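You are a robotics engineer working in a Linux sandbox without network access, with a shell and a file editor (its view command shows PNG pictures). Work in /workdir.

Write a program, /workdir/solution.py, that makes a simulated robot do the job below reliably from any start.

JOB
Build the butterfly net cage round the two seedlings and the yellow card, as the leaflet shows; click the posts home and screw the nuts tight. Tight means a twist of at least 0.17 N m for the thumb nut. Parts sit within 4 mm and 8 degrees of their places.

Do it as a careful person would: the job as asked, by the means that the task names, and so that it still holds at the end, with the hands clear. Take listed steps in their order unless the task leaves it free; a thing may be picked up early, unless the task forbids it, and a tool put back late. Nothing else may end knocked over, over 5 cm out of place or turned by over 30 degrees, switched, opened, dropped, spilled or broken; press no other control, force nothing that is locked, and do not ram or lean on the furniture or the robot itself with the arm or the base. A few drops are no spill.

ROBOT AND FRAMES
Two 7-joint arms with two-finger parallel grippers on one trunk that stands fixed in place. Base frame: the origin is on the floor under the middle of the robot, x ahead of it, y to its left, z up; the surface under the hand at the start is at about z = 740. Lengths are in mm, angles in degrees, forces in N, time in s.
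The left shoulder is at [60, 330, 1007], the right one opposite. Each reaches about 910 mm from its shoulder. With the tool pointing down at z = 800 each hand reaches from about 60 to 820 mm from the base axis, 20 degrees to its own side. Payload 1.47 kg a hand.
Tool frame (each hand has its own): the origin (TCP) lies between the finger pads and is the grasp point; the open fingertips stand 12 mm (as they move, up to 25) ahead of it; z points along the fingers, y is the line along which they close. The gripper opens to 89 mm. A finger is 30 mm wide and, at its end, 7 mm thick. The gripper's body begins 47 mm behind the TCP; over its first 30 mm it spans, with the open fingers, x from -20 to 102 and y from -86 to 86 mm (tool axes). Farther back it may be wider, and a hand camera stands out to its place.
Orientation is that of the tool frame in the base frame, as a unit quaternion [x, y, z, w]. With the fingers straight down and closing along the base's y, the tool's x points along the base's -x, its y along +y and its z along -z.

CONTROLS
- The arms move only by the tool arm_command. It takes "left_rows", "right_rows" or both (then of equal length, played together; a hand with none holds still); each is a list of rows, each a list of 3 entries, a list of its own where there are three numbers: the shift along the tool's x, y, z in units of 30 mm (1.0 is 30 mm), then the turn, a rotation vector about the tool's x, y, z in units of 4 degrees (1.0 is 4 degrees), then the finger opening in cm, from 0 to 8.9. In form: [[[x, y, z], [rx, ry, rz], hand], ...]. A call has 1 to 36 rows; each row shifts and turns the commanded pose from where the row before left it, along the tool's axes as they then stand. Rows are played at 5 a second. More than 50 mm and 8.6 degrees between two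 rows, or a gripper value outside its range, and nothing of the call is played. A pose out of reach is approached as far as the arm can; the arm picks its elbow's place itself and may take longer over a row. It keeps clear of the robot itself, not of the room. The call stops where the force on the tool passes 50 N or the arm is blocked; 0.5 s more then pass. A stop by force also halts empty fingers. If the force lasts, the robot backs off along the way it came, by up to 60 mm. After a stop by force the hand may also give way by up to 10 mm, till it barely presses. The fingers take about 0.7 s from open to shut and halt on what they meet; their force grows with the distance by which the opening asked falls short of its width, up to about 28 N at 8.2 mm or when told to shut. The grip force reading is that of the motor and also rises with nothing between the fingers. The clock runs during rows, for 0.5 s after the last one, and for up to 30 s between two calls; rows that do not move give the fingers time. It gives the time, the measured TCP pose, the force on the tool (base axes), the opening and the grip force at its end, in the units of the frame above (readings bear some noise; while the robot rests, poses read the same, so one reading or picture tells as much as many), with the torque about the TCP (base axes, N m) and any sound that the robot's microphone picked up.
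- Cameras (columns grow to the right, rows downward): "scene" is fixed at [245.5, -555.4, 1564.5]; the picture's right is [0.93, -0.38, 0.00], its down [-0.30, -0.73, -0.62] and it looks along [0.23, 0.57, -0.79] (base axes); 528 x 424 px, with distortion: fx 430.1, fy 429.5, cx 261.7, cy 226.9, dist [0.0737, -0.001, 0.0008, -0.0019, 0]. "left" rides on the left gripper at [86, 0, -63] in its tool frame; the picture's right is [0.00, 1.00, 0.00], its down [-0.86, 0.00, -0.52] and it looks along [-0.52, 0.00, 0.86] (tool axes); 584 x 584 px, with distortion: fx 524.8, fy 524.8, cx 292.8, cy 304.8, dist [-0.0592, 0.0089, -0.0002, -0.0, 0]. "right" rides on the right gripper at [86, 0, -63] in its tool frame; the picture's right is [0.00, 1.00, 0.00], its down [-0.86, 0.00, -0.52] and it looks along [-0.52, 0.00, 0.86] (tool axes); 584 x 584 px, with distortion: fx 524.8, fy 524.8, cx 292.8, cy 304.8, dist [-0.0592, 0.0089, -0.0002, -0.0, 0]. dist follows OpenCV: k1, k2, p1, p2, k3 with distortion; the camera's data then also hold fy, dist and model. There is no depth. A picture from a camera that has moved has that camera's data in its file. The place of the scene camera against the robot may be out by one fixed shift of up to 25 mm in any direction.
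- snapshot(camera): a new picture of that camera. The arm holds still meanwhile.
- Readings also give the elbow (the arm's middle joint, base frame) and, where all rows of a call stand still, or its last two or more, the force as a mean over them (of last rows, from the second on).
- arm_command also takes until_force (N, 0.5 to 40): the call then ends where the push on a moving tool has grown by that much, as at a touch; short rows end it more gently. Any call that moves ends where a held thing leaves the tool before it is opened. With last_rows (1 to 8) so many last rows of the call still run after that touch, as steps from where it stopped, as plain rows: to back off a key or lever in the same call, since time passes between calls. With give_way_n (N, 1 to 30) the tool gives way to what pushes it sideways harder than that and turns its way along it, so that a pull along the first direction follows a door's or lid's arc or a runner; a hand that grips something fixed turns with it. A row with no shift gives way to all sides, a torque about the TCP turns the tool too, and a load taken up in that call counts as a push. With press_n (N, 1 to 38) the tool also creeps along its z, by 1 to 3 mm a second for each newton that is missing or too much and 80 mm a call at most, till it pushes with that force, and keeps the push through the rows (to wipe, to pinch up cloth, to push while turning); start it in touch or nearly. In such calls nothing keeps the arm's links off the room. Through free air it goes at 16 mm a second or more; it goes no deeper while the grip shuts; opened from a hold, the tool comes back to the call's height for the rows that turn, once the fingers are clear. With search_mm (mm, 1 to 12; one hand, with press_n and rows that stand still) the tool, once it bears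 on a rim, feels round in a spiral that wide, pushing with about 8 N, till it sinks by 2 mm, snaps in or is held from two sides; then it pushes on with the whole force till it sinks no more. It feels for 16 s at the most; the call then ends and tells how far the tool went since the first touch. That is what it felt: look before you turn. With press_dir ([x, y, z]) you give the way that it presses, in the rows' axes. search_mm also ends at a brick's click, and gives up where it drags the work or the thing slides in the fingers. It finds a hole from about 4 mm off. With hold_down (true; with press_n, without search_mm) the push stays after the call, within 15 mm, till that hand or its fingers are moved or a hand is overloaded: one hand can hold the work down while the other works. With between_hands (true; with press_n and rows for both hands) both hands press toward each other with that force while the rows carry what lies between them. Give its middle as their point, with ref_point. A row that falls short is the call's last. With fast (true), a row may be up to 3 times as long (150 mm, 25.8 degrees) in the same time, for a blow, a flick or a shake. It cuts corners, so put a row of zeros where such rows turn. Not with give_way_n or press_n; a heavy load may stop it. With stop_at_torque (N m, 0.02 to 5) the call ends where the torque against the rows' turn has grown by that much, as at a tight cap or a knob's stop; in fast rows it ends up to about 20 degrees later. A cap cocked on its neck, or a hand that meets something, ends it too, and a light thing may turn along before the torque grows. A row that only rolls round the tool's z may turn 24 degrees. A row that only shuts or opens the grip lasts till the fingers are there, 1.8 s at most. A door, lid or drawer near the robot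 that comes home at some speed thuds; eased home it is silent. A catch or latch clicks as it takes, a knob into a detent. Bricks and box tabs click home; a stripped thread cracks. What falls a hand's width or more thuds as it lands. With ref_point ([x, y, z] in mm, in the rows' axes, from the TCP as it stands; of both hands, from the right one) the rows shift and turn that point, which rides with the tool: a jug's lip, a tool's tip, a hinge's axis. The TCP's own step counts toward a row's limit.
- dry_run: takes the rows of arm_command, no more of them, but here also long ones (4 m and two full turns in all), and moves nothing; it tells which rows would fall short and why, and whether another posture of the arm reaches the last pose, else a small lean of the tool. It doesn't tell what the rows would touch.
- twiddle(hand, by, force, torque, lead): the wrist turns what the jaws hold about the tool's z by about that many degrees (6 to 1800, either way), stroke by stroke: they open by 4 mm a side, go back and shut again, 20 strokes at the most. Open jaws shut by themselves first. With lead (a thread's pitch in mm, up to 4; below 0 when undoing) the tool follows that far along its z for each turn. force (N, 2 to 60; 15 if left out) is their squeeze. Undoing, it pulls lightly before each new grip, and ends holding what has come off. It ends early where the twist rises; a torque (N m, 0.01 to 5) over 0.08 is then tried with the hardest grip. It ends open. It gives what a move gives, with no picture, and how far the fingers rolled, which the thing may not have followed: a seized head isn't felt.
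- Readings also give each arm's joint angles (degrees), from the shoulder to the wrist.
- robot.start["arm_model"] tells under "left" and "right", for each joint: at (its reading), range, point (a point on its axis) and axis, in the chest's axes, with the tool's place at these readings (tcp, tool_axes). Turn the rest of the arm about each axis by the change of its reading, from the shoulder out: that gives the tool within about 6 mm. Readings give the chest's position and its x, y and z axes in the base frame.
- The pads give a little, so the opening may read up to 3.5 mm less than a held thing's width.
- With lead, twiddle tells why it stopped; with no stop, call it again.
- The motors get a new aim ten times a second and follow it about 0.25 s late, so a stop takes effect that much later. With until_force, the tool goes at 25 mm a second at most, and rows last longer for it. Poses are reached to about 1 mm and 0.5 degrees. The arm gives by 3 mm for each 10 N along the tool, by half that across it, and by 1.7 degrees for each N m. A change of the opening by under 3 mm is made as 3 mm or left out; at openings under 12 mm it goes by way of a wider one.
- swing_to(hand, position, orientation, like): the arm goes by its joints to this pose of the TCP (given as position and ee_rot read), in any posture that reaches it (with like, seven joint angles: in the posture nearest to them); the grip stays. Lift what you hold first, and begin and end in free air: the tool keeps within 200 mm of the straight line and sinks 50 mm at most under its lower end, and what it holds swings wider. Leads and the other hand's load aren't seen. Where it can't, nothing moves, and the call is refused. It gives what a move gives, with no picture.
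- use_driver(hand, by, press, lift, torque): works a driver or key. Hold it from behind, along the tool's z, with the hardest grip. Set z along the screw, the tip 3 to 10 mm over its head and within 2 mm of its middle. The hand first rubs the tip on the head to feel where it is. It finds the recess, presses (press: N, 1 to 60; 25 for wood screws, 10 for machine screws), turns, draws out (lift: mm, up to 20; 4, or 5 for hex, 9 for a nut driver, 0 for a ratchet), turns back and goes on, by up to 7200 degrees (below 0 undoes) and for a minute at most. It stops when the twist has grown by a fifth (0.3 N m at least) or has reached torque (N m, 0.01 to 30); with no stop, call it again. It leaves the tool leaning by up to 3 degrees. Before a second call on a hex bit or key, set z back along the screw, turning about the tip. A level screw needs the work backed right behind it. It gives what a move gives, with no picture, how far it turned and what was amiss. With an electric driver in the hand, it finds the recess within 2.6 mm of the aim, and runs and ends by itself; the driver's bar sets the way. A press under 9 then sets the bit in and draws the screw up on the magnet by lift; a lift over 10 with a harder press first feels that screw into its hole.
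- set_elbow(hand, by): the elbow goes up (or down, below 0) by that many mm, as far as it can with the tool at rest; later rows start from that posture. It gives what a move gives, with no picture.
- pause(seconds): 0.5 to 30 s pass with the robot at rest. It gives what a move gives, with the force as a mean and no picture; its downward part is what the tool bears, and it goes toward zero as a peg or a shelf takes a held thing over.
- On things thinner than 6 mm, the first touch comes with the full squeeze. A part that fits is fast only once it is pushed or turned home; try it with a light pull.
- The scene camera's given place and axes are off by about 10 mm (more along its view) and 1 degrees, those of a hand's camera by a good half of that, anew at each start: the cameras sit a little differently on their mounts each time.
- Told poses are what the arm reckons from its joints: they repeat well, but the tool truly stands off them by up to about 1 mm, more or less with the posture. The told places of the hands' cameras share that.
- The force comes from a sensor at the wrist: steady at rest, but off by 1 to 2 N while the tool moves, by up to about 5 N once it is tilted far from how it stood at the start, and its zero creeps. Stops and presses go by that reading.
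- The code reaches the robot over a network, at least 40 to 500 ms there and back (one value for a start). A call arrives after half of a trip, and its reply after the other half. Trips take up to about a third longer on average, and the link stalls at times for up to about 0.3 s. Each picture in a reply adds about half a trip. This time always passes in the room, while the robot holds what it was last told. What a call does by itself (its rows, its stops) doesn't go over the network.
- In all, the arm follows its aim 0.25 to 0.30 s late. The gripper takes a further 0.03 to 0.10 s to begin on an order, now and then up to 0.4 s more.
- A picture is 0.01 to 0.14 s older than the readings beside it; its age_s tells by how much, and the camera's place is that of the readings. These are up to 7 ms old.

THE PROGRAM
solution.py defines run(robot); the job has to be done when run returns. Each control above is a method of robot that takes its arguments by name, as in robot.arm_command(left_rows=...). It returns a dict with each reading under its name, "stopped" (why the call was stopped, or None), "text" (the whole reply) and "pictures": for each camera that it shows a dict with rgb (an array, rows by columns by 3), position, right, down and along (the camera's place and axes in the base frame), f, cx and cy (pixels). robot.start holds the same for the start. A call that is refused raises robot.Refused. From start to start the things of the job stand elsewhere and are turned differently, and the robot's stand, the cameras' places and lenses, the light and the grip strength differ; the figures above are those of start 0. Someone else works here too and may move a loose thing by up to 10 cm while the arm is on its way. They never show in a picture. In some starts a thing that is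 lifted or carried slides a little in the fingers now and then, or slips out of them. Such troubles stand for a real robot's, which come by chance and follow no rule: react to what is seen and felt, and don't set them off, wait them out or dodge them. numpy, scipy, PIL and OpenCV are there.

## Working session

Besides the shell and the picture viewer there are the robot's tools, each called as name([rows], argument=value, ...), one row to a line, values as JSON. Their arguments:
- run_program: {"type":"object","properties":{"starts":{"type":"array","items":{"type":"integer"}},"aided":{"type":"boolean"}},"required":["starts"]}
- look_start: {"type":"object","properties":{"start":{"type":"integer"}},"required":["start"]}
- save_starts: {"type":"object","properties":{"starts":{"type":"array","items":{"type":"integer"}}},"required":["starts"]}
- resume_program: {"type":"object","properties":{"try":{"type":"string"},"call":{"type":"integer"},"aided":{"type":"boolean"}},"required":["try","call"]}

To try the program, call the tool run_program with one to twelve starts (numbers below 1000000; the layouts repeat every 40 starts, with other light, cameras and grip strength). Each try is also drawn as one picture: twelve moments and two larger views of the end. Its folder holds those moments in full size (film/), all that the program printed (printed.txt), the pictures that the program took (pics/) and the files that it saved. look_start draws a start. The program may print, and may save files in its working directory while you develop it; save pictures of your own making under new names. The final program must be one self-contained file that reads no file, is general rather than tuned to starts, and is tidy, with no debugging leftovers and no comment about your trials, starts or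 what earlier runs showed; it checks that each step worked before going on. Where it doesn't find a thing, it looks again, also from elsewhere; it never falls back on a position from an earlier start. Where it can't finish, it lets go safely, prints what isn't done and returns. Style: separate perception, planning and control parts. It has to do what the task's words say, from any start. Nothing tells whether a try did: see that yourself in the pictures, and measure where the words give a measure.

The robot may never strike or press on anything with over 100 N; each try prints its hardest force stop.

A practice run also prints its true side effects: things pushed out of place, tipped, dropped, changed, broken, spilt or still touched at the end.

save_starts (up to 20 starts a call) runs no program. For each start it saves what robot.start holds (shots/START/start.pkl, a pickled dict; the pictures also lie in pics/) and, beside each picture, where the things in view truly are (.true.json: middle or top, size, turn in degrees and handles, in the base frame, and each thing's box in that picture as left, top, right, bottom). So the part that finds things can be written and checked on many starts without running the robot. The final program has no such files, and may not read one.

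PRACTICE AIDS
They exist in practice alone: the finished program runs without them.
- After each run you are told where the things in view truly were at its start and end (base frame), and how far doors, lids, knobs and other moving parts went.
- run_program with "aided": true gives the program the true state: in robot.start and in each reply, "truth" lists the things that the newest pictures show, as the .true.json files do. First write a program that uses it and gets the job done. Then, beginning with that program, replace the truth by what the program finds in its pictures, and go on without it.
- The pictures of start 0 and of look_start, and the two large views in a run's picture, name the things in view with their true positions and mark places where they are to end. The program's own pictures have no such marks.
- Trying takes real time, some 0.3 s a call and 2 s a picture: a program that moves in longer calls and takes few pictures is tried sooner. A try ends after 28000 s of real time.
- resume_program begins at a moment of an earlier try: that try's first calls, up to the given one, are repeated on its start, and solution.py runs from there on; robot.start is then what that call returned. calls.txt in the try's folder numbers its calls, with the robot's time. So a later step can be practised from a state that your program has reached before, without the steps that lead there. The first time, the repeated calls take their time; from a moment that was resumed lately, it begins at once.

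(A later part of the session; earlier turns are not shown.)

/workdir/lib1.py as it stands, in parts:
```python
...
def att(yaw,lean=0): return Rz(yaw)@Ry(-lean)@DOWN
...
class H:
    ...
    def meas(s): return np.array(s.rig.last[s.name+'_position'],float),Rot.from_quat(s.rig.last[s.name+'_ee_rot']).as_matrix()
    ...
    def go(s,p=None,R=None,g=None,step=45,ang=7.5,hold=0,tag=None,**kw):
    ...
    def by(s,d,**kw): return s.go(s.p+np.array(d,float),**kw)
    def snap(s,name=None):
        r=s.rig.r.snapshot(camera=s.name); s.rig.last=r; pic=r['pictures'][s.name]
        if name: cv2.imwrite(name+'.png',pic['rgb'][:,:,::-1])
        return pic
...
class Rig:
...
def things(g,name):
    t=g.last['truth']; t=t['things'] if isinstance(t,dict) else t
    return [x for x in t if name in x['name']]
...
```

```bash
cd /workdir; ls; ls runs shots | head -80; cat lib1.py; cat dev.py; cat mont.py
```

```text
dev.py
lib0.py
lib1.py
mont.py
pics
reach.py
runs
shots
solution.py
start0
tab.py
tab2.py
v
runs:
002_start1
004_start0
005_start0
006_start0
007_start0
008_start0
009_start0
010_start0
011_start0
012_start0
013_start0

shots:
0
1
10
11
12
13
14
15
16
17
18
19
2
20
21
22
23
24
25
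26
27
28
29
3
30
31
32
33
34
35
36
37
38
39
4
5
6
7
8
9
import numpy as np, cv2, time
from scipy.spatial.transform import Rotation as Rot
DOWN=np.array([[-1.,0,0],[0,1,0],[0,0,-1]])
def rv(v): return Rot.from_rotvec(np.radians(np.asarray(v,float))).as_matrix()
def Rz(a): return rv([0,0,a])
def Ry(a): return rv([0,a,0])
def Rx(a): return rv([a,0,0])
def vec(R): return np.degrees(Rot.from_matrix(R).as_rotvec())
def att(yaw,lean=0): return Rz(yaw)@Ry(-lean)@DOWN
CAM=np.array([86.,0,-63]); ALONG=np.array([-0.5155,0,0.8569])
def split(R):
    z=R[:,2]; ax=np.cross([0,0,-1.],z); s=np.linalg.norm(ax)
    sw=ax/s*np.degrees(np.arctan2(s,-z[2])) if s>1e-9 else np.zeros(3)
    M=rv(-sw)@R@DOWN.T
    return np.degrees(np.arctan2(M[1,0],M[0,0])),sw
class H:
    def __init__(s,rig,name):
        s.rig=rig; s.name=name; s.side=1 if name=='left' else -1
        s.sync(); s.g=rig.last[name+'_grip_width']
    def meas(s): return np.array(s.rig.last[s.name+'_position'],float),Rot.from_quat(s.rig.last[s.name+'_ee_rot']).as_matrix()
    def sync(s): s.p,s.R=s.meas()
    def wind(s,p,R):
        yaw,sw=split(R); az=np.degrees(np.arctan2(p[1]-330*s.side,p[0]-60))
        return az+s.side*((s.side*(yaw-az)+25)%360-25),sw
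    def rows(s,p,R,step,ang):
        y0,s0=s.wind(s.p,s.R); y1,s1=s.wind(p,R)
        if np.linalg.norm(vec(s.R.T@R))<20: y1=y0+(y1-y0+180)%360-180
        n=int(max(1,np.ceil(np.linalg.norm(p-s.p)/step),np.ceil(np.hypot(y1-y0,np.linalg.norm(s1-s0))/ang)))
        out=[];p0=s.p.copy()
        for i in range(1,n+1):
            t=i/n; q=p0+(p-p0)*t; Q=rv(s0+(s1-s0)*t)@Rz(y0+(y1-y0)*t)@DOWN
            out.append([list(s.R.T@(q-s.p)/30),list(vec(s.R.T@Q)/4),s.g/10]); s.p,s.R=q,Q
        return out
    def show(s,tag):
        L=s.rig.last;h=s.name;p,R=s.meas()
        extra=[l for l in L['text'].split('\n') if not l.startswith(('left_','right_','t:','chest','left joints','right joints','truth'))]
        print(tag,h[0],p,'F',L[h+'_force'],'M',L[h+'_moment'],'w',L[h+'_grip_width'],L[h+'_grip_force'],'t',L['t'],' | '.join(extra).replace('the commanded pose now lies on the row\'s line, as far along as the tool got','').replace('the force on the tool changed by as much as was asked','felt')[:330])
    def go(s,p=None,R=None,g=None,step=45,ang=7.5,hold=0,tag=None,**kw):
        if g is not None: s.g=g
        rows=s.rows(np.array(p,float) if p is not None else s.p,s.R if R is None else R,step,ang)+[[[0,0,0],[0,0,0],s.g/10]]*hold
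        for i in range(0,len(rows),36):
            L=s.rig.last=s.rig.r.arm_command(**{s.name+'_rows':rows[i:i+36]},**kw)
            if L['stopped'] or 'out of reach' in L['text'] or kw.get('press_n'):
                s.sync(); tag=tag or 'STOP'; break
        else:
            p,R=s.meas()
            if hold and np.linalg.norm(L[s.name+"_force"])<3 and (np.linalg.norm(p-s.p)>2.5 or np.linalg.norm(vec(R@s.R.T))>0.6):
                print('   resync',np.round(p-s.p,1),np.round(vec(R@s.R.T),1)); s.sync()
        if tag: s.show(tag)
        return L
    def by(s,d,**kw): return s.go(s.p+np.array(d,float),**kw)
    def snap(s,name=None):
        r=s.rig.r.snapshot(camera=s.name); s.rig.last=r; pic=r['pictures'][s.name]
        if name: cv2.imwrite(name+'.png',pic['rgb'][:,:,::-1])
        return pic
    def look(s,target,dist,R,name=None):
        s.go(np.array(target)-R@ALONG*dist-R@CAM,R,hold=1); return s.snap(name)
class Rig:
    def __init__(s,robot):
        s.r=robot; s.last=robot.start; s.L=H(s,'left'); s.R=H(s,'right')
    def truth(s,name):
        t=s.last['truth']; t=t['things'] if isinstance(t,dict) else t
        print('   truth',name,[(x['centre'],x['yaw'],x['tilt']) for x in t if name in x['name']])
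def things(g,name):
    t=g.last['truth']; t=t['things'] if isinstance(t,dict) else t
    return [x for x in t if name in x['name']]
def base(g):
    P=np.array([x['centre'][:2] for x in things(g,'post')]); c=P.mean(0); d=P-c
    n=np.sign(d)*[60,95]; a=np.degrees(np.arctan2(np.sum(n[:,0]*d[:,1]-n[:,1]*d[:,0]),np.sum(n*d)))
    print('   base',len(P),c,round(a,2)); return np.array([*c,0]),a
import json,cv2,numpy as np,glob,pickle
from mont import montage
def load(path):
    d=json.load(open(path.replace('.png','.json')))
    for k in ('position','right','down','along','dist'): d[k]=np.array(d[k],float)
    d['rgb']=cv2.imread(path)[:,:,::-1].copy(); return d
def proj(pic,P):
    R=np.array([pic['right'],pic['down'],pic['along']])
    q=(np.asarray(P,float)-pic['position'])@R.T
    x,y=q[...,0]/q[...,2],q[...,1]/q[...,2]; k1,k2,p1,p2,k3=pic['dist']; r=x*x+y*y
    s=1+k1*r+k2*r*r+k3*r**3
    return np.stack([pic['cx']+pic['f']*(x*s+2*p1*x*y+p2*(r+2*x*x)),pic['cy']+pic['fy']*(y*s+p1*(r+2*y*y)+2*p2*x*y)],-1)
def ortho(pic,o,u,v,w,h,res,grid=10,gain=1.0):
    a=(np.arange(int(w*res))-w*res/2)/res; b=(np.arange(int(h*res))-h*res/2)/res
    P=np.array(o,float)+a[None,:,None]*np.array(u,float)+b[:,None,None]*np.array(v,float)
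    uv=proj(pic,P).astype(np.float32)
    im=cv2.remap(pic['rgb'][:,:,::-1].copy(),uv[...,0],uv[...,1],cv2.INTER_CUBIC)
    im=np.clip(255*(im/255.)**(1/gain),0,255).astype(np.uint8)
    if grid:
        for t in np.arange(-(w//2//grid)*grid,w/2,grid):
            x=int(round((t+w/2)*res)); cv2.line(im,(x,0),(x,10),(255,255,0),1); cv2.putText(im,'%g'%t,(x-8,22),0,.35,(255,255,0))
        for t in np.arange(-(h//2//grid)*grid,h/2,grid):
            y=int(round((t+h/2)*res)); cv2.line(im,(0,y),(10,y),(255,255,0),1); cv2.putText(im,'%g'%t,(12,y+3),0,.35,(255,255,0))
    return im
import sys,cv2,numpy as np
def montage(ims,cols,scale=1.0):
    ims=[cv2.resize(i,None,fx=scale,fy=scale,interpolation=cv2.INTER_AREA if scale<1 else cv2.INTER_CUBIC) if scale!=1 else i for i in ims]
    h=max(i.shape[0] for i in ims); w=max(i.shape[1] for i in ims)
    rows=(len(ims)+cols-1)//cols
    o=np.zeros((rows*h,cols*w,3),np.uint8)
    for k,i in enumerate(ims):
        o[(k//cols)*h:(k//cols)*h+i.shape[0],(k%cols)*w:(k%cols)*w+i.shape[1]]=i
    return o
if __name__=='__main__':
    out,cols,scale=sys.argv[1],int(sys.argv[2]),float(sys.argv[3])
    ims=[]
    for f in sys.argv[4:]:
        i=cv2.imread(f); cv2.putText(i,f[-32:],(3,14),0,0.45,(0,255,255),1); ims.append(i)
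    cv2.imwrite(out,montage(ims,cols,scale))
```

```bash
cd /workdir; cat solution.py | tail -80; cat reach.py; cat tab2.py; ls shots/0 shots/0/pics; cat shots/0/pics/*scene*.true.json | head -c 5000
```

```text
def Rx(a): return rv([a,0,0])
def vec(R): return np.degrees(Rot.from_matrix(R).as_rotvec())
def att(yaw,lean=0): return Rz(yaw)@Ry(-lean)@DOWN
CAM=np.array([86.,0,-63]); ALONG=np.array([-0.5155,0,0.8569])
def split(R):
    z=R[:,2]; ax=np.cross([0,0,-1.],z); s=np.linalg.norm(ax)
    sw=ax/s*np.degrees(np.arctan2(s,-z[2])) if s>1e-9 else np.zeros(3)
    M=rv(-sw)@R@DOWN.T
    return np.degrees(np.arctan2(M[1,0],M[0,0])),sw
class H:
    def __init__(s,rig,name):
        s.rig=rig; s.name=name; s.side=1 if name=='left' else -1
        s.sync(); s.g=rig.last[name+'_grip_width']
    def meas(s): return np.array(s.rig.last[s.name+'_position'],float),Rot.from_quat(s.rig.last[s.name+'_ee_rot']).as_matrix()
    def sync(s): s.p,s.R=s.meas()
    def wind(s,p,R):
        yaw,sw=split(R); az=np.degrees(np.arctan2(p[1]-330*s.side,p[0]-60))
        return az+s.side*((s.side*(yaw-az)+25)%360-25),sw
    def rows(s,p,R,step,ang):
        y0,s0=s.wind(s.p,s.R); y1,s1=s.wind(p,R)
        if np.linalg.norm(vec(s.R.T@R))<20: y1=y0+(y1-y0+180)%360-180
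        n=int(max(1,np.ceil(np.linalg.norm(p-s.p)/step),np.ceil(np.hypot(y1-y0,np.linalg.norm(s1-s0))/ang)))
        out=[];p0=s.p.copy()
        for i in range(1,n+1):
            t=i/n; q=p0+(p-p0)*t; Q=rv(s0+(s1-s0)*t)@Rz(y0+(y1-y0)*t)@DOWN
            out.append([list(s.R.T@(q-s.p)/30),list(vec(s.R.T@Q)/4),s.g/10]); s.p,s.R=q,Q
        return out
    def show(s,tag):
        L=s.rig.last;h=s.name;p,R=s.meas()
        extra=[l for l in L['text'].split('\n') if not l.startswith(('left_','right_','t:','chest','left joints','right joints','truth'))]
        print(tag,h[0],p,'F',L[h+'_force'],'M',L[h+'_moment'],'w',L[h+'_grip_width'],L[h+'_grip_force'],'t',L['t'],' | '.join(extra).replace('the commanded pose now lies on the row\'s line, as far along as the tool got','').replace('the force on the tool changed by as much as was asked','felt')[:330])
    def go(s,p=None,R=None,g=None,step=45,ang=7.5,hold=0,tag=None,**kw):
        if g is not None: s.g=g
        rows=s.rows(np.array(p,float) if p is not None else s.p,s.R if R is None else R,step,ang)+[[[0,0,0],[0,0,0],s.g/10]]*hold
        for i in range(0,len(rows),36):
            L=s.rig.last=s.rig.r.arm_command(**{s.name+'_rows':rows[i:i+36]},**kw)
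            if L['stopped'] or 'out of reach' in L['text'] or kw.get('press_n'):
                s.sync(); tag=tag or 'STOP'; break
        else:
            p,R=s.meas()
            if hold and np.linalg.norm(L[s.name+"_force"])<3 and (np.linalg.norm(p-s.p)>2.5 or np.linalg.norm(vec(R@s.R.T))>0.6):
                print('   resync',np.round(p-s.p,1),np.round(vec(R@s.R.T),1)); s.sync()
        if tag: s.show(tag)
        return L
    def by(s,d,**kw): return s.go(s.p+np.array(d,float),**kw)
    def snap(s,name=None):
        r=s.rig.r.snapshot(camera=s.name); s.rig.last=r; pic=r['pictures'][s.name]
        if name: cv2.imwrite(name+'.png',pic['rgb'][:,:,::-1])
        return pic
    def look(s,target,dist,R,name=None):
        s.go(np.array(target)-R@ALONG*dist-R@CAM,R,hold=1); return s.snap(name)
class Rig:
    def __init__(s,robot):
        s.r=robot; s.last=robot.start; s.L=H(s,'left'); s.R=H(s,'right')
    def truth(s,name):
        t=s.last['truth']; t=t['things'] if isinstance(t,dict) else t
        print('   truth',name,[(x['centre'],x['yaw'],x['tilt']) for x in t if name in x['name']])
def things(g,name):
    t=g.last['truth']; t=t['things'] if isinstance(t,dict) else t
    return [x for x in t if name in x['name']]
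def base(g):
    P=np.array([x['centre'][:2] for x in things(g,'post')]); c=P.mean(0); d=P-c
    n=np.sign(d)*[60,95]; a=np.degrees(np.arctan2(np.sum(n[:,0]*d[:,1]-n[:,1]*d[:,0]),np.sum(n*d)))
    print('   base',len(P),c,round(a,2)); return np.array([*c,0]),a
def run(robot):
    g=Rig(robot); L,R=g.L,g.R
    L.go([400,400,1100],att(90))
    R.go([470,-20,900],att(-180,-31),hold=5)
    ref=None
    for i,d in enumerate([(0,0,0)]+[(0,.25,0)]*7+[(0,-.25,0)]*7+[(.25,0,0)]*6):
        R.by(d,hold=1); pic=R.snap(); im=cv2.cvtColor(pic['rgb'],cv2.COLOR_RGB2GRAY).astype(np.float32)[150:430,100:480]
        if ref is None: ref=im; p0=R.p.copy(); c0=pic['position'].copy(); a0=pic['along'].copy()
        w=np.eye(2,3,dtype=np.float32)
        _,w=cv2.findTransformECC(ref,im,w,cv2.MOTION_TRANSLATION,(3,100,1e-6))
        h=pic['position'][2]-768
        print(np.round(R.p-p0,2)[:2],'told',np.round(pic['position']-c0+h*(pic['along']-a0),2)[:2],'seen',np.round(w[::-1,2]*h/pic['f'],2))
    r=robot.dry_run(right_rows=[[[0,0,-3],[0,0,0],8.9],[[20,0,0],[0,0,0],8.9],[[-20,0,0],[0,0,0],8.9],[[0,0,0],[0,0,40],8.9],[[0,0,0],[0,0,20],8.9]])
    print({k:v for k,v in r.items() if k!='truth'})
    r=robot.dry_run(right_rows=[[[0,0,-3],[0,0,0],8.9]])
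    print({k:v for k,v in r.items() if k!='truth'})
from lib1 import *
def W(side,p,R):
    z=R[:,2]; F=np.array(p)-247*z-[60,330*side,1007.3]; a=F@z; b=np.sqrt(F@F-a*a)
    return np.hypot(a,b-76)
def best(side,pts,yaws,lim=640,offs=(0,),fw=(0,)):
    for lean in range(0,81,5):
      for o in offs:
       for e in fw:
        for sg in (1,-1):
            ok=[]
            for (p,yw) in pts:
                ok.append(min(W(side,np.array(p)+Rz(y)@[o*s,0,0],Ry(-e)@att(y,lean*sg)) for y in yw for s in (1,))<lim)
            if all(ok): return '%3d o%d'%(lean*sg,o)+(' e%d'%e if e else '')
    return ' no'
for bx in (614,664):
  for by in (-70,-20,30,80,130):
    print('base',bx,by)
    for side in (-1,1):
        n='RL'[side>0]
        s=' %s pick: '%n
        s+='card'+best(side,[((bx-25,by-365,860),(90,270))],0)
        s+=' posts'+','.join(best(side,[((bx-135,by-170-65*k,880),(0,90,180,270))],0) for k in range(4))
        s+=' short'+','.join(best(side,[((bx+d,by-235,880),(90,270))],0) for d in (-50,5))
        s+=' long'+','.join(best(side,[((bx+d,by-270,870),(90,270))],0,offs=(0,-40,40),fw=(0,)) for d in (60,115))+'/'+best(side,[((bx+115,by-270,870),(90,270))],0,fw=(3,))
        print(s)
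        s=' %s place: '%n
        s+='card'+best(side,[((bx,by,860),(0,180))],0)
        s+=' posts'+','.join(best(side,[((bx+a,by+b,885),(0,90,180,270))],0) for a in (-60,60) for b in (-95,95))
        s+=' short'+','.join(best(side,[((bx,by+d,985),(0,180))],0) for d in (-95,95))
        s+=' long'+','.join(best(side,[((bx+d,by,985),(90,270))],0,offs=(0,-40,40)) for d in (-60,60))
        s+=' nuts'+','.join(best(side,[((bx+a,by+b,915),range(0,360,15))],0,lim=644) for a in (-60,60) for b in (-95,95))
        print(s)
import json,pickle
import numpy as np
for s in range(40):
    th=json.load(open(f'shots/{s}/pics/000_scene.true.json'))['things']
    d={}
    for t in th: d.setdefault(t['name'],[]).append(t)
    c=np.array(d['yellow pest card'][0]['centre'])+[25,365,0]
    f=lambda l:' | '.join('%4d,%4d,%d%s'%(t['centre'][0]-c[0],t['centre'][1]-c[1],t['centre'][2],(' t%d'%t['tilt']) if t['tilt'] else '') for t in l)
    print(s,'base',c[:2],'B' if 'cage base' in d else '-','seed',f(d['cauliflower seedling']),' nuts',f(d.get('thumb nut',[])), [t['yaw'] for t in d['corner post']+d['long net panel']+d['net roof'] if t['yaw']!=-90], [ (t['centre'][0]-c[0],t['centre'][1]-c[1],t['yaw']) for t in d.get('cage base',[])])
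shots/0:
pics
start.pkl

shots/0/pics:
000_left.json
000_left.png
000_left.true.json
000_right.json
000_right.png
000_right.true.json
000_scene.json
000_scene.png
000_scene.true.json
{"time_s": 0.0, "things": [{"name": "yellow pest card", "centre": [489.0, -385.0, 789.0], "size": [45.0, 3.0, 78.0], "yaw": -90.0, "tilt": 0, "foot_top_z": [750.0, 828.0], "box": [344, 374, 363, 409]}, {"name": "cauliflower seedling", "centre": [439.0, 170.0, 794.0], "size": [51.0, 50.0, 88.0], "yaw": -90.0, "tilt": 0, "foot_top_z": [750.0, 838.0]}, {"name": "cauliflower seedling", "centre": [370.0, 54.0, 794.0], "size": [51.0, 50.0, 88.0], "yaw": 178.0, "tilt": 0, "foot_top_z": [750.0, 838.0], "box": [206, 216, 228, 240]}, {"name": "long net panel", "centre": [629.0, -290.0, 799.0], "size": [178.0, 4.0, 99.0], "yaw": -90.0, "tilt": 0, "foot_top_z": [750.0, 849.0], "box": [365, 273, 425, 368]}, {"name": "long net panel", "centre": [574.0, -290.0, 799.0], "size": [178.0, 4.0, 99.0], "yaw": -90.0, "tilt": 0, "foot_top_z": [750.0, 849.0], "box": [342, 281, 399, 378]}, {"name": "short net panel", "centre": [519.0, -255.0, 799.0], "size": [108.0, 4.0, 99.0], "yaw": -90.0, "tilt": 0, "foot_top_z": [750.0, 849.0], "box": [319, 290, 352, 354]}, {"name": "short net panel", "centre": [464.0, -255.0, 799.0], "size": [108.0, 4.0, 99.0], "yaw": -90.0, "tilt": 0, "foot_top_z": [750.0, 849.0], "box": [296, 298, 326, 364]}, {"name": "net roof", "centre": [579.0, 255.0, 771.0], "size": [218.0, 148.0, 25.0], "yaw": -90.0, "tilt": 0, "foot_top_z": [758.0, 783.0]}, {"name": "corner post", "centre": [379.0, -190.0, 814.0], "size": [22.0, 22.0, 127.0], "yaw": -90.0, "tilt": 0, "foot_top_z": [751.0, 878.0], "box": [251, 306, 265, 332]}, {"name": "corner post", "centre": [379.0, -255.0, 814.0], "size": [22.0, 22.0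, 127.0], "yaw": -90.0, "tilt": 0, "foot_top_z": [751.0, 878.0], "box": [262, 326, 278, 362]}, {"name": "corner post", "centre": [379.0, -320.0, 814.0], "size": [22.0, 22.0, 127.0], "yaw": -90.0, "tilt": 0, "foot_top_z": [751.0, 878.0], "box": [274, 359, 293, 394]}, {"name": "corner post", "centre": [379.0, -385.0, 814.0], "size": [22.0, 22.0, 127.0], "yaw": -90.0, "tilt": 0, "foot_top_z": [751.0, 878.0], "box": [288, 396, 309, 429]}, {"name": "thumb nut", "centre": [348.0, 418.0, 751.0], "size": [25.0, 25.0, 15.0], "yaw": -13.0, "tilt": 56, "foot_top_z": [734.0, 769.0], "box": [167, 146, 176, 153]}, {"name": "thumb nut", "centre": [394.0, 392.0, 757.0], "size": [25.0, 25.0, 15.0], "yaw": -23.0, "tilt": 0, "foot_top_z": [750.0, 765.0], "box": [185, 145, 194, 154]}, {"name": "thumb nut", "centre": [342.0, 187.0, 757.0], "size": [25.0, 25.0, 15.0], "yaw": 1.0, "tilt": 0, "foot_top_z": [750.0, 765.0], "box": [187, 200, 196, 210]}, {"name": "cage base", "centre": [514.0, -20.0, 759.0], "size": [230.0, 160.0, 18.0], "yaw": -90.0, "tilt": 0, "foot_top_z": [750.0, 768.0], "box": [238, 217, 336, 284]}]}
```

View /workdir/start0/pics/000_scene.png

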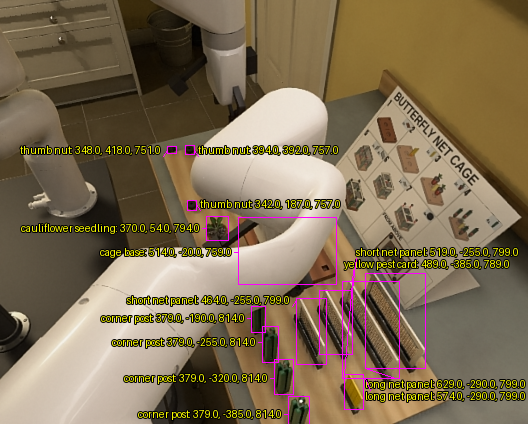

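```bash
cd /workdir; ls runs/005_start0 runs/005_start0/pics runs/007_start0 runs/009_start0 runs/010_start0 runs/011_start0 runs/012_start0 | grep -v json | tr '\n' ' '; python3 tab2.py | cut -c1-260; cat shots/0/pics/000_left.json
```

```text
runs/005_start0: base_obl.png base_top.png calls.txt film film.png nut_obl.png nut_side.png nut_top.png panel_obl.png panel_side.png panel_top.png pics post_side.png post_top.png printed.txt roof_side.png roof_top.png seed_side.png seed_top.png sock_top.png solution.py  runs/005_start0/pics: 000_left.png 000_right.png 000_scene.png 003_right.png 006_right.png 008_right.png 012_right.png 015_right.png 019_right.png 021_right.png 025_right.png 029_left.png 031_left.png 035_left.png 038_left.png 041_left.png 044_left.png 047_left.png  runs/007_start0: calls.txt card0.png card1.png card2.png card3.png card4.png film film.png pics post0.png post1.png post2.png post3.png post4.png post5.png pot0_270.png pot0_90.png pot1_270.png pot1_90.png pot2_270.png pot2_90.png printed.txt solution.py  runs/009_start0: a.png calls.txt film film.png p0_0.png p0_1.png p0_2.png p0_3.png p1_0.png p1_1.png p1_2.png p1_3.png p2_0.png p2_1.png p2_2.png p2_3.png p3_0.png p3_1.png p3_2.png p3_3.png pics printed.txt r0.png r1.png r2.png r3.png solution.py  runs/010_start0: a.png calls.txt film film.png p0_1.png p0_3.png p1_1.png p1_3.png p2_1.png p2_3.png p3_1.png p3_3.png pics printed.txt r0.png r1.png r2.png r3.png solution.py  runs/011_start0: calls.txt film film.png n0.png n1.png n2.png n3.png n4_0.png n4_1.png n4_2.png pics printed.txt r1.png r2.png r3.png solution.py  runs/012_start0: calls.txt film film.png n1.png n2.png pics printed.txt r0.png r1.png r2.png r3.png solution.py under.png under2.png 0 base [514. -20.] B seed  -75, 190,794 | -144,  74,794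  nuts -166, 438,751 t56 | -120, 412,757 | -172, 207,757 [] [(np.float64(0.0), np.float64(0.0), -90.0)]
1 base [664. 130.] - seed  -75, 190,794 |  -75, 280,794  nuts -151, 314,757 | -205, 383,750 t21 |  -72, 369,757 | -208,  58,747 [] []
2 base [564. -20.] - seed  -75, 190,794 | -128, -19,794  nuts -135, 424,757 |  -85, 343,757 |  -99, 280,757 |  -79, 445,752 t90 [] []
3 base [664. 130.] - seed  -53, 166,794 | -142, 116,794  nuts -110, 399,757 | -194, 217,757 | -210,  98,747 |  -94, 279,757 [] []
4 base [664. -20.] - seed  -75, 190,794 | -170, 415,794  nuts -136, -61,757 | -140, 122,757 |  -62, 366,757 | -166, 183,757 [] []
5 base [664. 130.] - seed -122, 110,794 | -192,  95,794  nuts -142,-128,757 | -191,   1,757 |  -35, 201,757 | -115, 422,757 [] []
6 base [564. -20.] - seed -108, 193,794 |  -57, 309,794  nuts -180,  39,757 | -155, 367,757 | -173, 417,757 | -194, 121,757 [] []
7 base [514. -70.] - seed  -75, 190,794 | -116, 259,794  nuts -140, 201,757 | -189, 118,757 | -206, 250,750 t22 | -154,  36,757 [] []
8 base [464.  80.] - seed  -75, 190,794 | -137, 400,794  nuts -118,-103,757 |  -77, 331,757 | -104, 246,757 | -214, 126,747 [] []
9 base [564.  30.] - seed -119,  33,794 | -105, 233,794  nuts  124,  59,757 | -152, 301,757 | -219,  27,752 t90 | -128, 416,757 [] []
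10 base [664.  30.] - seed  -68, 171,794 |  -68, 474,764 t80  nuts -135, 282,757 |  112, 135,757 |  -61, 325,757 | -193,  35,757 [] []
11 base [664. -20.] B seed  -75, 190,794  nuts -207, 108,750 t20 | -179, 152,757 | -193,  48,757 | -140, 427,757 [] [(np.float64(0.0), np.float64(0.0), -90.0)]
12 base [614.  80.] - seed  -75, 190,794 | -173,   1,794  nuts -210, 129,752 t90 | -212, 315,752 t90 | -111, 268,757 |  -39, 347,757 [] []
13 base [564. -70.] - seed  -84, 179,794 | -157, 298,794  nuts -205,  26,750 t44 | -153, 403,757 |  -83, 444,750 t44 | -204, 136,751 t55 [] []
14 base [514.  80.] - seed  -62, 170,794 | -177,  16,794  nuts -172, 428,757 |  -49, 288,757 | -176, 171,757 |  -60, 364,757 [] []
15 base [464.  80.] - seed  -75, 190,794 | -132,  27,794  nuts -171, -84,757 | -206, 136,750 t22 | -181, 310,757 | -148, 396,757 [] []
16 base [514.  30.] - seed  -70, 160,794 | -154,  -8,794  nuts -144, -85,757 |  -44, 393,757 | -208, 250,752 t90 | -102, 342,757 [] []
17 base [564. -20.] - seed  -75, 190,794 | -159, 429,794  nuts  -78, 438,752 t53 |  -86, 279,757 | -143, 124,757 | -181, 191,757 [] []
18 base [514. 130.] - seed  -75, 190,794 |  -53, 383,794  nuts -192, 149,757 |  -96, 297,757 | -205, 297,750 t21 | -152, 217,757 [] []
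19 base [664.  30.] - seed -106, 170,794 | -137, 421,794  nuts -188, 168,757 | -162, 283,757 | -190,  64,757 |  -69, 358,757 [] []
20 base [614.  80.] - seed  -75, 190,794 | -162, 378,794  nuts -122, 282,757 | -183, 230,757 | -135, 113,757 |  -55, 421,757 [] []
21 base [514.  80.] - seed  -82, 159,794 |  -63, 304,794  nuts -193, 260,757 |  -45, 407,757 | -191, 129,757 | -117, 224,757 [] []
22 base [514. -70.] - seed  -68, 177,794 | -161, -17,794  nuts -106, 286,757 | -155, 353,757 | -133, 108,757 | -183, 401,757 [] []
23 base [664. -20.] - seed  -75, 190,794 |  -96, 301,794  nuts -156,  70,757 | -177, 393,757 | -209, 142,747 | -177, 271,757 [] []
24 base [564.  80.] - seed  -75, 190,794 | -183, 315,794  nuts -193, -20,757 | -176,  83,757 | -149, 427,757 |  -76, 391,757 [] []
25 base [614.  30.] - seed  -75, 190,794 |  -85, 410,794  nuts  -59, 307,757 | -204, 194,751 t57 |  -46, 245,757 | -172, 324,757 [] []
26 base [464.  30.] - seed  -75, 190,794 |  -75, 280,794  nuts -135, 456,752 t90 | -157, -37,757 | -165, 117,757 | -188, 351,757 [] []
27 base [564.  80.] - seed  -50, 167,794 | -122, 475,763 t80  nuts -179, 149,757 | -176,  98,757 | -159, 350,757 | -158, 445,752 t90 [] []
28 base [464.  80.] - seed  -75, 190,794 | -151, 207,794  nuts -205, 301,750 t22 | -173,  44,757 | -205, 121,750 t22 | -121, 408,757 [] []
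29 base [514. -20.] - seed  -75, 190,794 | -179, 485,764 t80  nuts -192, 191,757 | -181,  69,757 |  -53, 402,757 | -182, 316,757 [] []
30 base [464.  30.] - seed -118, 187,794 | -121, 325,794  nuts -190,  84,757 | -204, 308,751 t50 | -142, 428,757 | -184, 218,757 [] []
31 base [664.  30.] - seed  -56, 187,794 | -146, 330,794  nuts -145,  68,757 |  -87, 389,757 | -191, 194,757 | -132, 438,752 t60 [] []
32 base [614. -70.] - seed  -70, 164,794 | -132, -27,794  nuts -210, -16,752 t90 | -166, -98,757 | -133,  65,757 | -169, 419,757 [] []
33 base [564.  30.] - seed  -75, 190,794 |  -90, 421,794  nuts -144, 240,757 | -148, 118,757 | -154, -11,757 |  -36, 274,757 [] []
34 base [664.  30.] - seed  -75, 190,794 | -140,  90,794  nuts -161, 217,757 |  -76, 389,757 | -205, 408,750 t22 | -208, 172,747 [] []
35 base [514. -70.] - seed  -75, 190,794 | -160, 220,794  nuts -189, 129,757 |  -46, 397,757 | -162, 367,757 | -148, 444,747 [] []
36 base [664. -70.] - seed  -59, 167,794 | -191, 112,794  nuts  120,  77,757 |  -63, 387,757 | -211, 373,752 t90 | -162, 241,757 [] []
37 base [614. -70.] - seed  -62, 165,794 | -194, 224,794  nuts -206, 109,750 t22 | -165, 403,757 | -157, 119,757 | -205, 327,750 t21 [] []
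38 base [514. -20.] - seed  -75, 190,794 | -165, 487,764 t80  nuts -169, -12,757 | -130, 369,757 |  -96, 280,757 | -177, 102,757 [] []
39 base [514. -20.] - seed -122, 165,794 |  -74, 316,794  nuts -174, -14,757 | -176, 367,757 | -183, 419,757 |  -60, 398,757 [] []
{"position": [357.0, 133.8, 1123.9], "right": [-0.0005, 1.0, 0.0002], "down": [0.8569, 0.0003, 0.5155], "along": [0.5155, 0.0004, -0.8569], "f": 524.8, "cx": 292.8, "cy": 304.8, "fy": 524.8, "dist": [-0.0592, 0.0089, -0.0002, -0.0, 0], "model": "radial", "age_s": 0.046}
```

```bash
cd /workdir; d=runs/005_start0; python3 mont.py v/m.png 3 0.85 $d/base_top.png $d/base_obl.png $d/post_top.png $d/panel_top.png $d/roof_top.png $d/nut_obl.png
```

```text
(no output)
```

View /workdir/v/m.png

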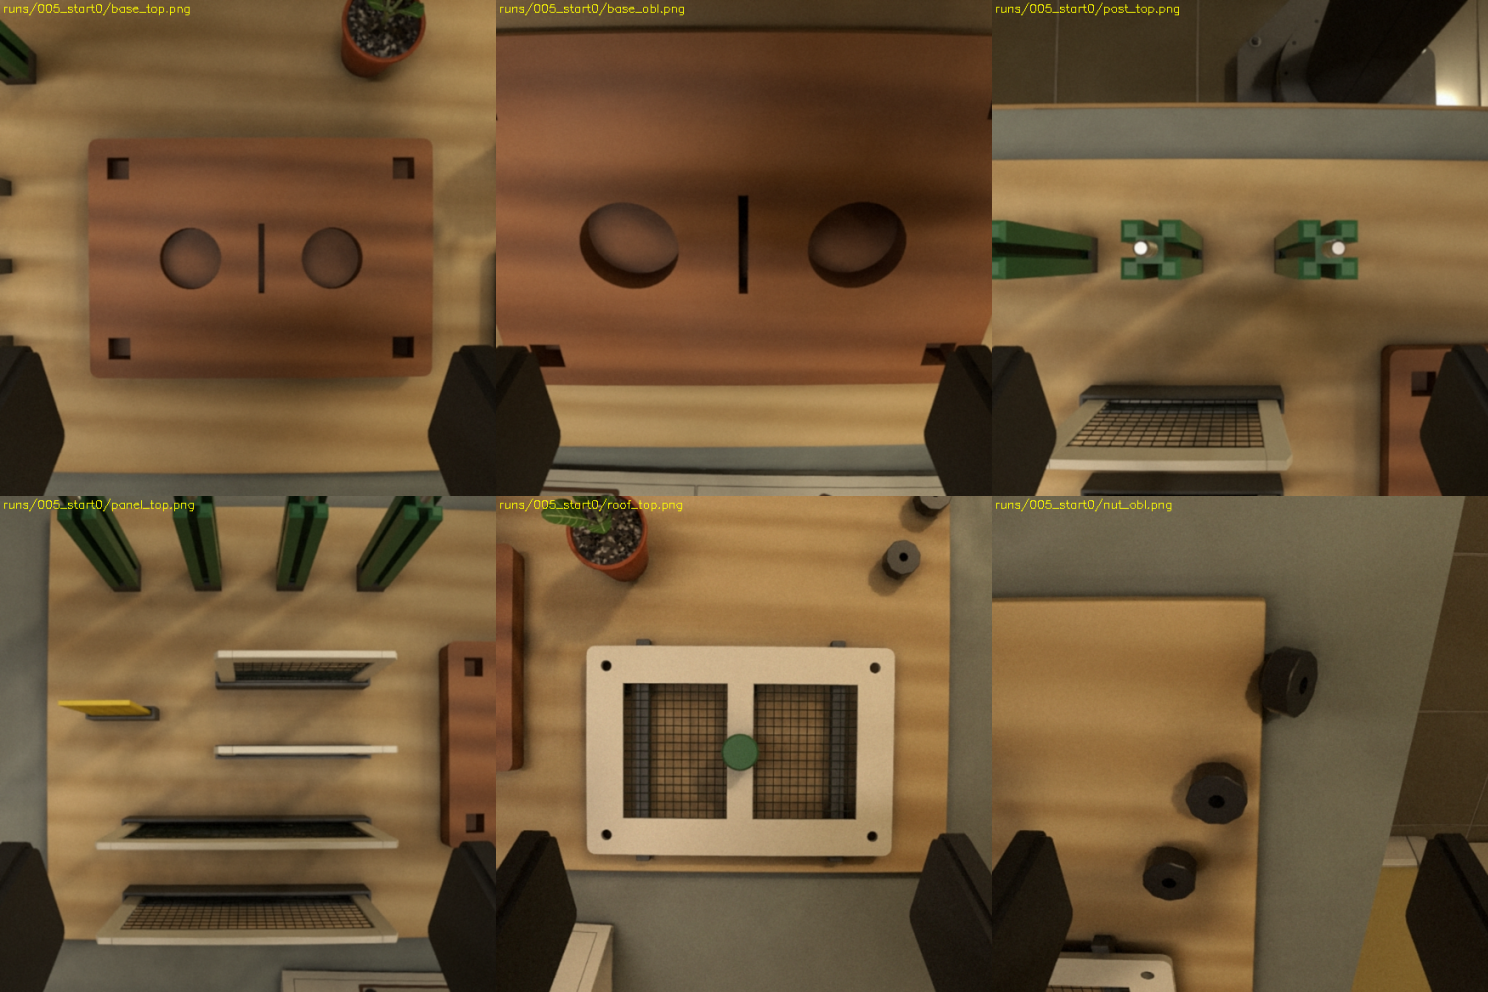

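```bash
cd /workdir; cat lib1.py > solution.py; cat >> solution.py <<'EOF'
def near(g,name,p):
    t=things(g,name)
    return min(t,key=lambda x:np.linalg.norm(np.array(x['centre'])-p)) if t else None
def st(x): return None if x is None else (x['centre'],x['yaw'],x['tilt'])
def trial(g,h,name,p,z,yaw,op,cl):
    p=np.array(p,float)
    h.go([p[0],p[1],1020],att(yaw),g=op,hold=1); h.snap(); x=near(g,name,p)
    if x is None: print(name,'unseen'); return
    if np.linalg.norm(np.array(x['centre'])-p)>3: print('MOVED-1',name,p,st(x))
    p=np.array(x['centre'],float)
    h.go([p[0],p[1],z+55],hold=1); h.snap(); x=near(g,name,p)
    if np.linalg.norm(np.array(x['centre'])-p)>3:
        print('MOVED-2',name,p,st(x)); p=np.array(x['centre'],float); h.go([p[0],p[1],z+55],hold=1)
    h.go([p[0],p[1],z],step=20,hold=1); h.go(g=cl,hold=4); w=g.last[h.name+'_grip_width']
    h.snap(); x=near(g,name,p); x0=x; d0=np.array(x['centre'])-h.meas()[0]
    if np.linalg.norm(np.array(x['centre'])-p)>3: print('MOVED-3',name,p,st(x))
    out=[]
    for i,d in enumerate([(0,0,150),(0,-h.side*120,0),(0,h.side*120,0)]):
        L=h.by(d,hold=1); txt=L['stopped']; h.snap(); x=near(g,name,h.p+d0)
        e=np.array(x['centre'])-h.meas()[0]-d0 if x else None
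        if x is None or np.linalg.norm(e)>1.6 or x['tilt']>1 or txt:
            print('SLIDE',name,i,None if e is None else np.round(e,1),st(x0),st(x),txt,'w',w,g.last[h.name+'_grip_width'],'t',g.last['t'])
            h.snap('%s%d_%d'%(name,p[1],i))
            if x is None or np.linalg.norm(e)>30: h.go(g=op,hold=3); h.go([h.p[0],h.p[1],1020]); return
    h.go([p[0],p[1],z+25]); h.go([p[0],p[1],z-1],step=3,until_force=4); h.go(g=op,hold=3); h.go([p[0],p[1],1020])
def run(robot):
    g=Rig(robot); L,R=g.L,g.R
    c=np.array(things(g,'card')[0]['centre'])+[25,365,0]; c[2]=0
    nuts=[x['centre'] for x in things(g,'nut') if x['tilt']==0 and x['centre'][2]==757]
    pots=[x['centre'] for x in things(g,'seedling') if x['tilt']==0]
    L.go([400,400,1100],att(90))
    trial(g,R,'card',c+[-25,-365,789],830,-90,30,0)
    for p in pots[:1]: trial(g,L,'seedling',p,796,90,75,46)
    L.go([400,400,1100],att(90))
    for k in (0,2): trial(g,R,'post',c+[-135,-170-65*k,814],858,-90,45,0)
    trial(g,R,'short',c+[-50,-235,799],858,-90,30,0)
    trial(g,R,'long',c+[60,-270,799],858,-90,30,0)
    R.go([400,-400,1100])
    trial(g,L,'roof',c+[65,275,771],793,90,50,0)
    for p in nuts[:2]: trial(g,L,'nut',p,779,90,45,0)
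    print('done',g.last['t'])
EOF
```

```text
(no output)
```

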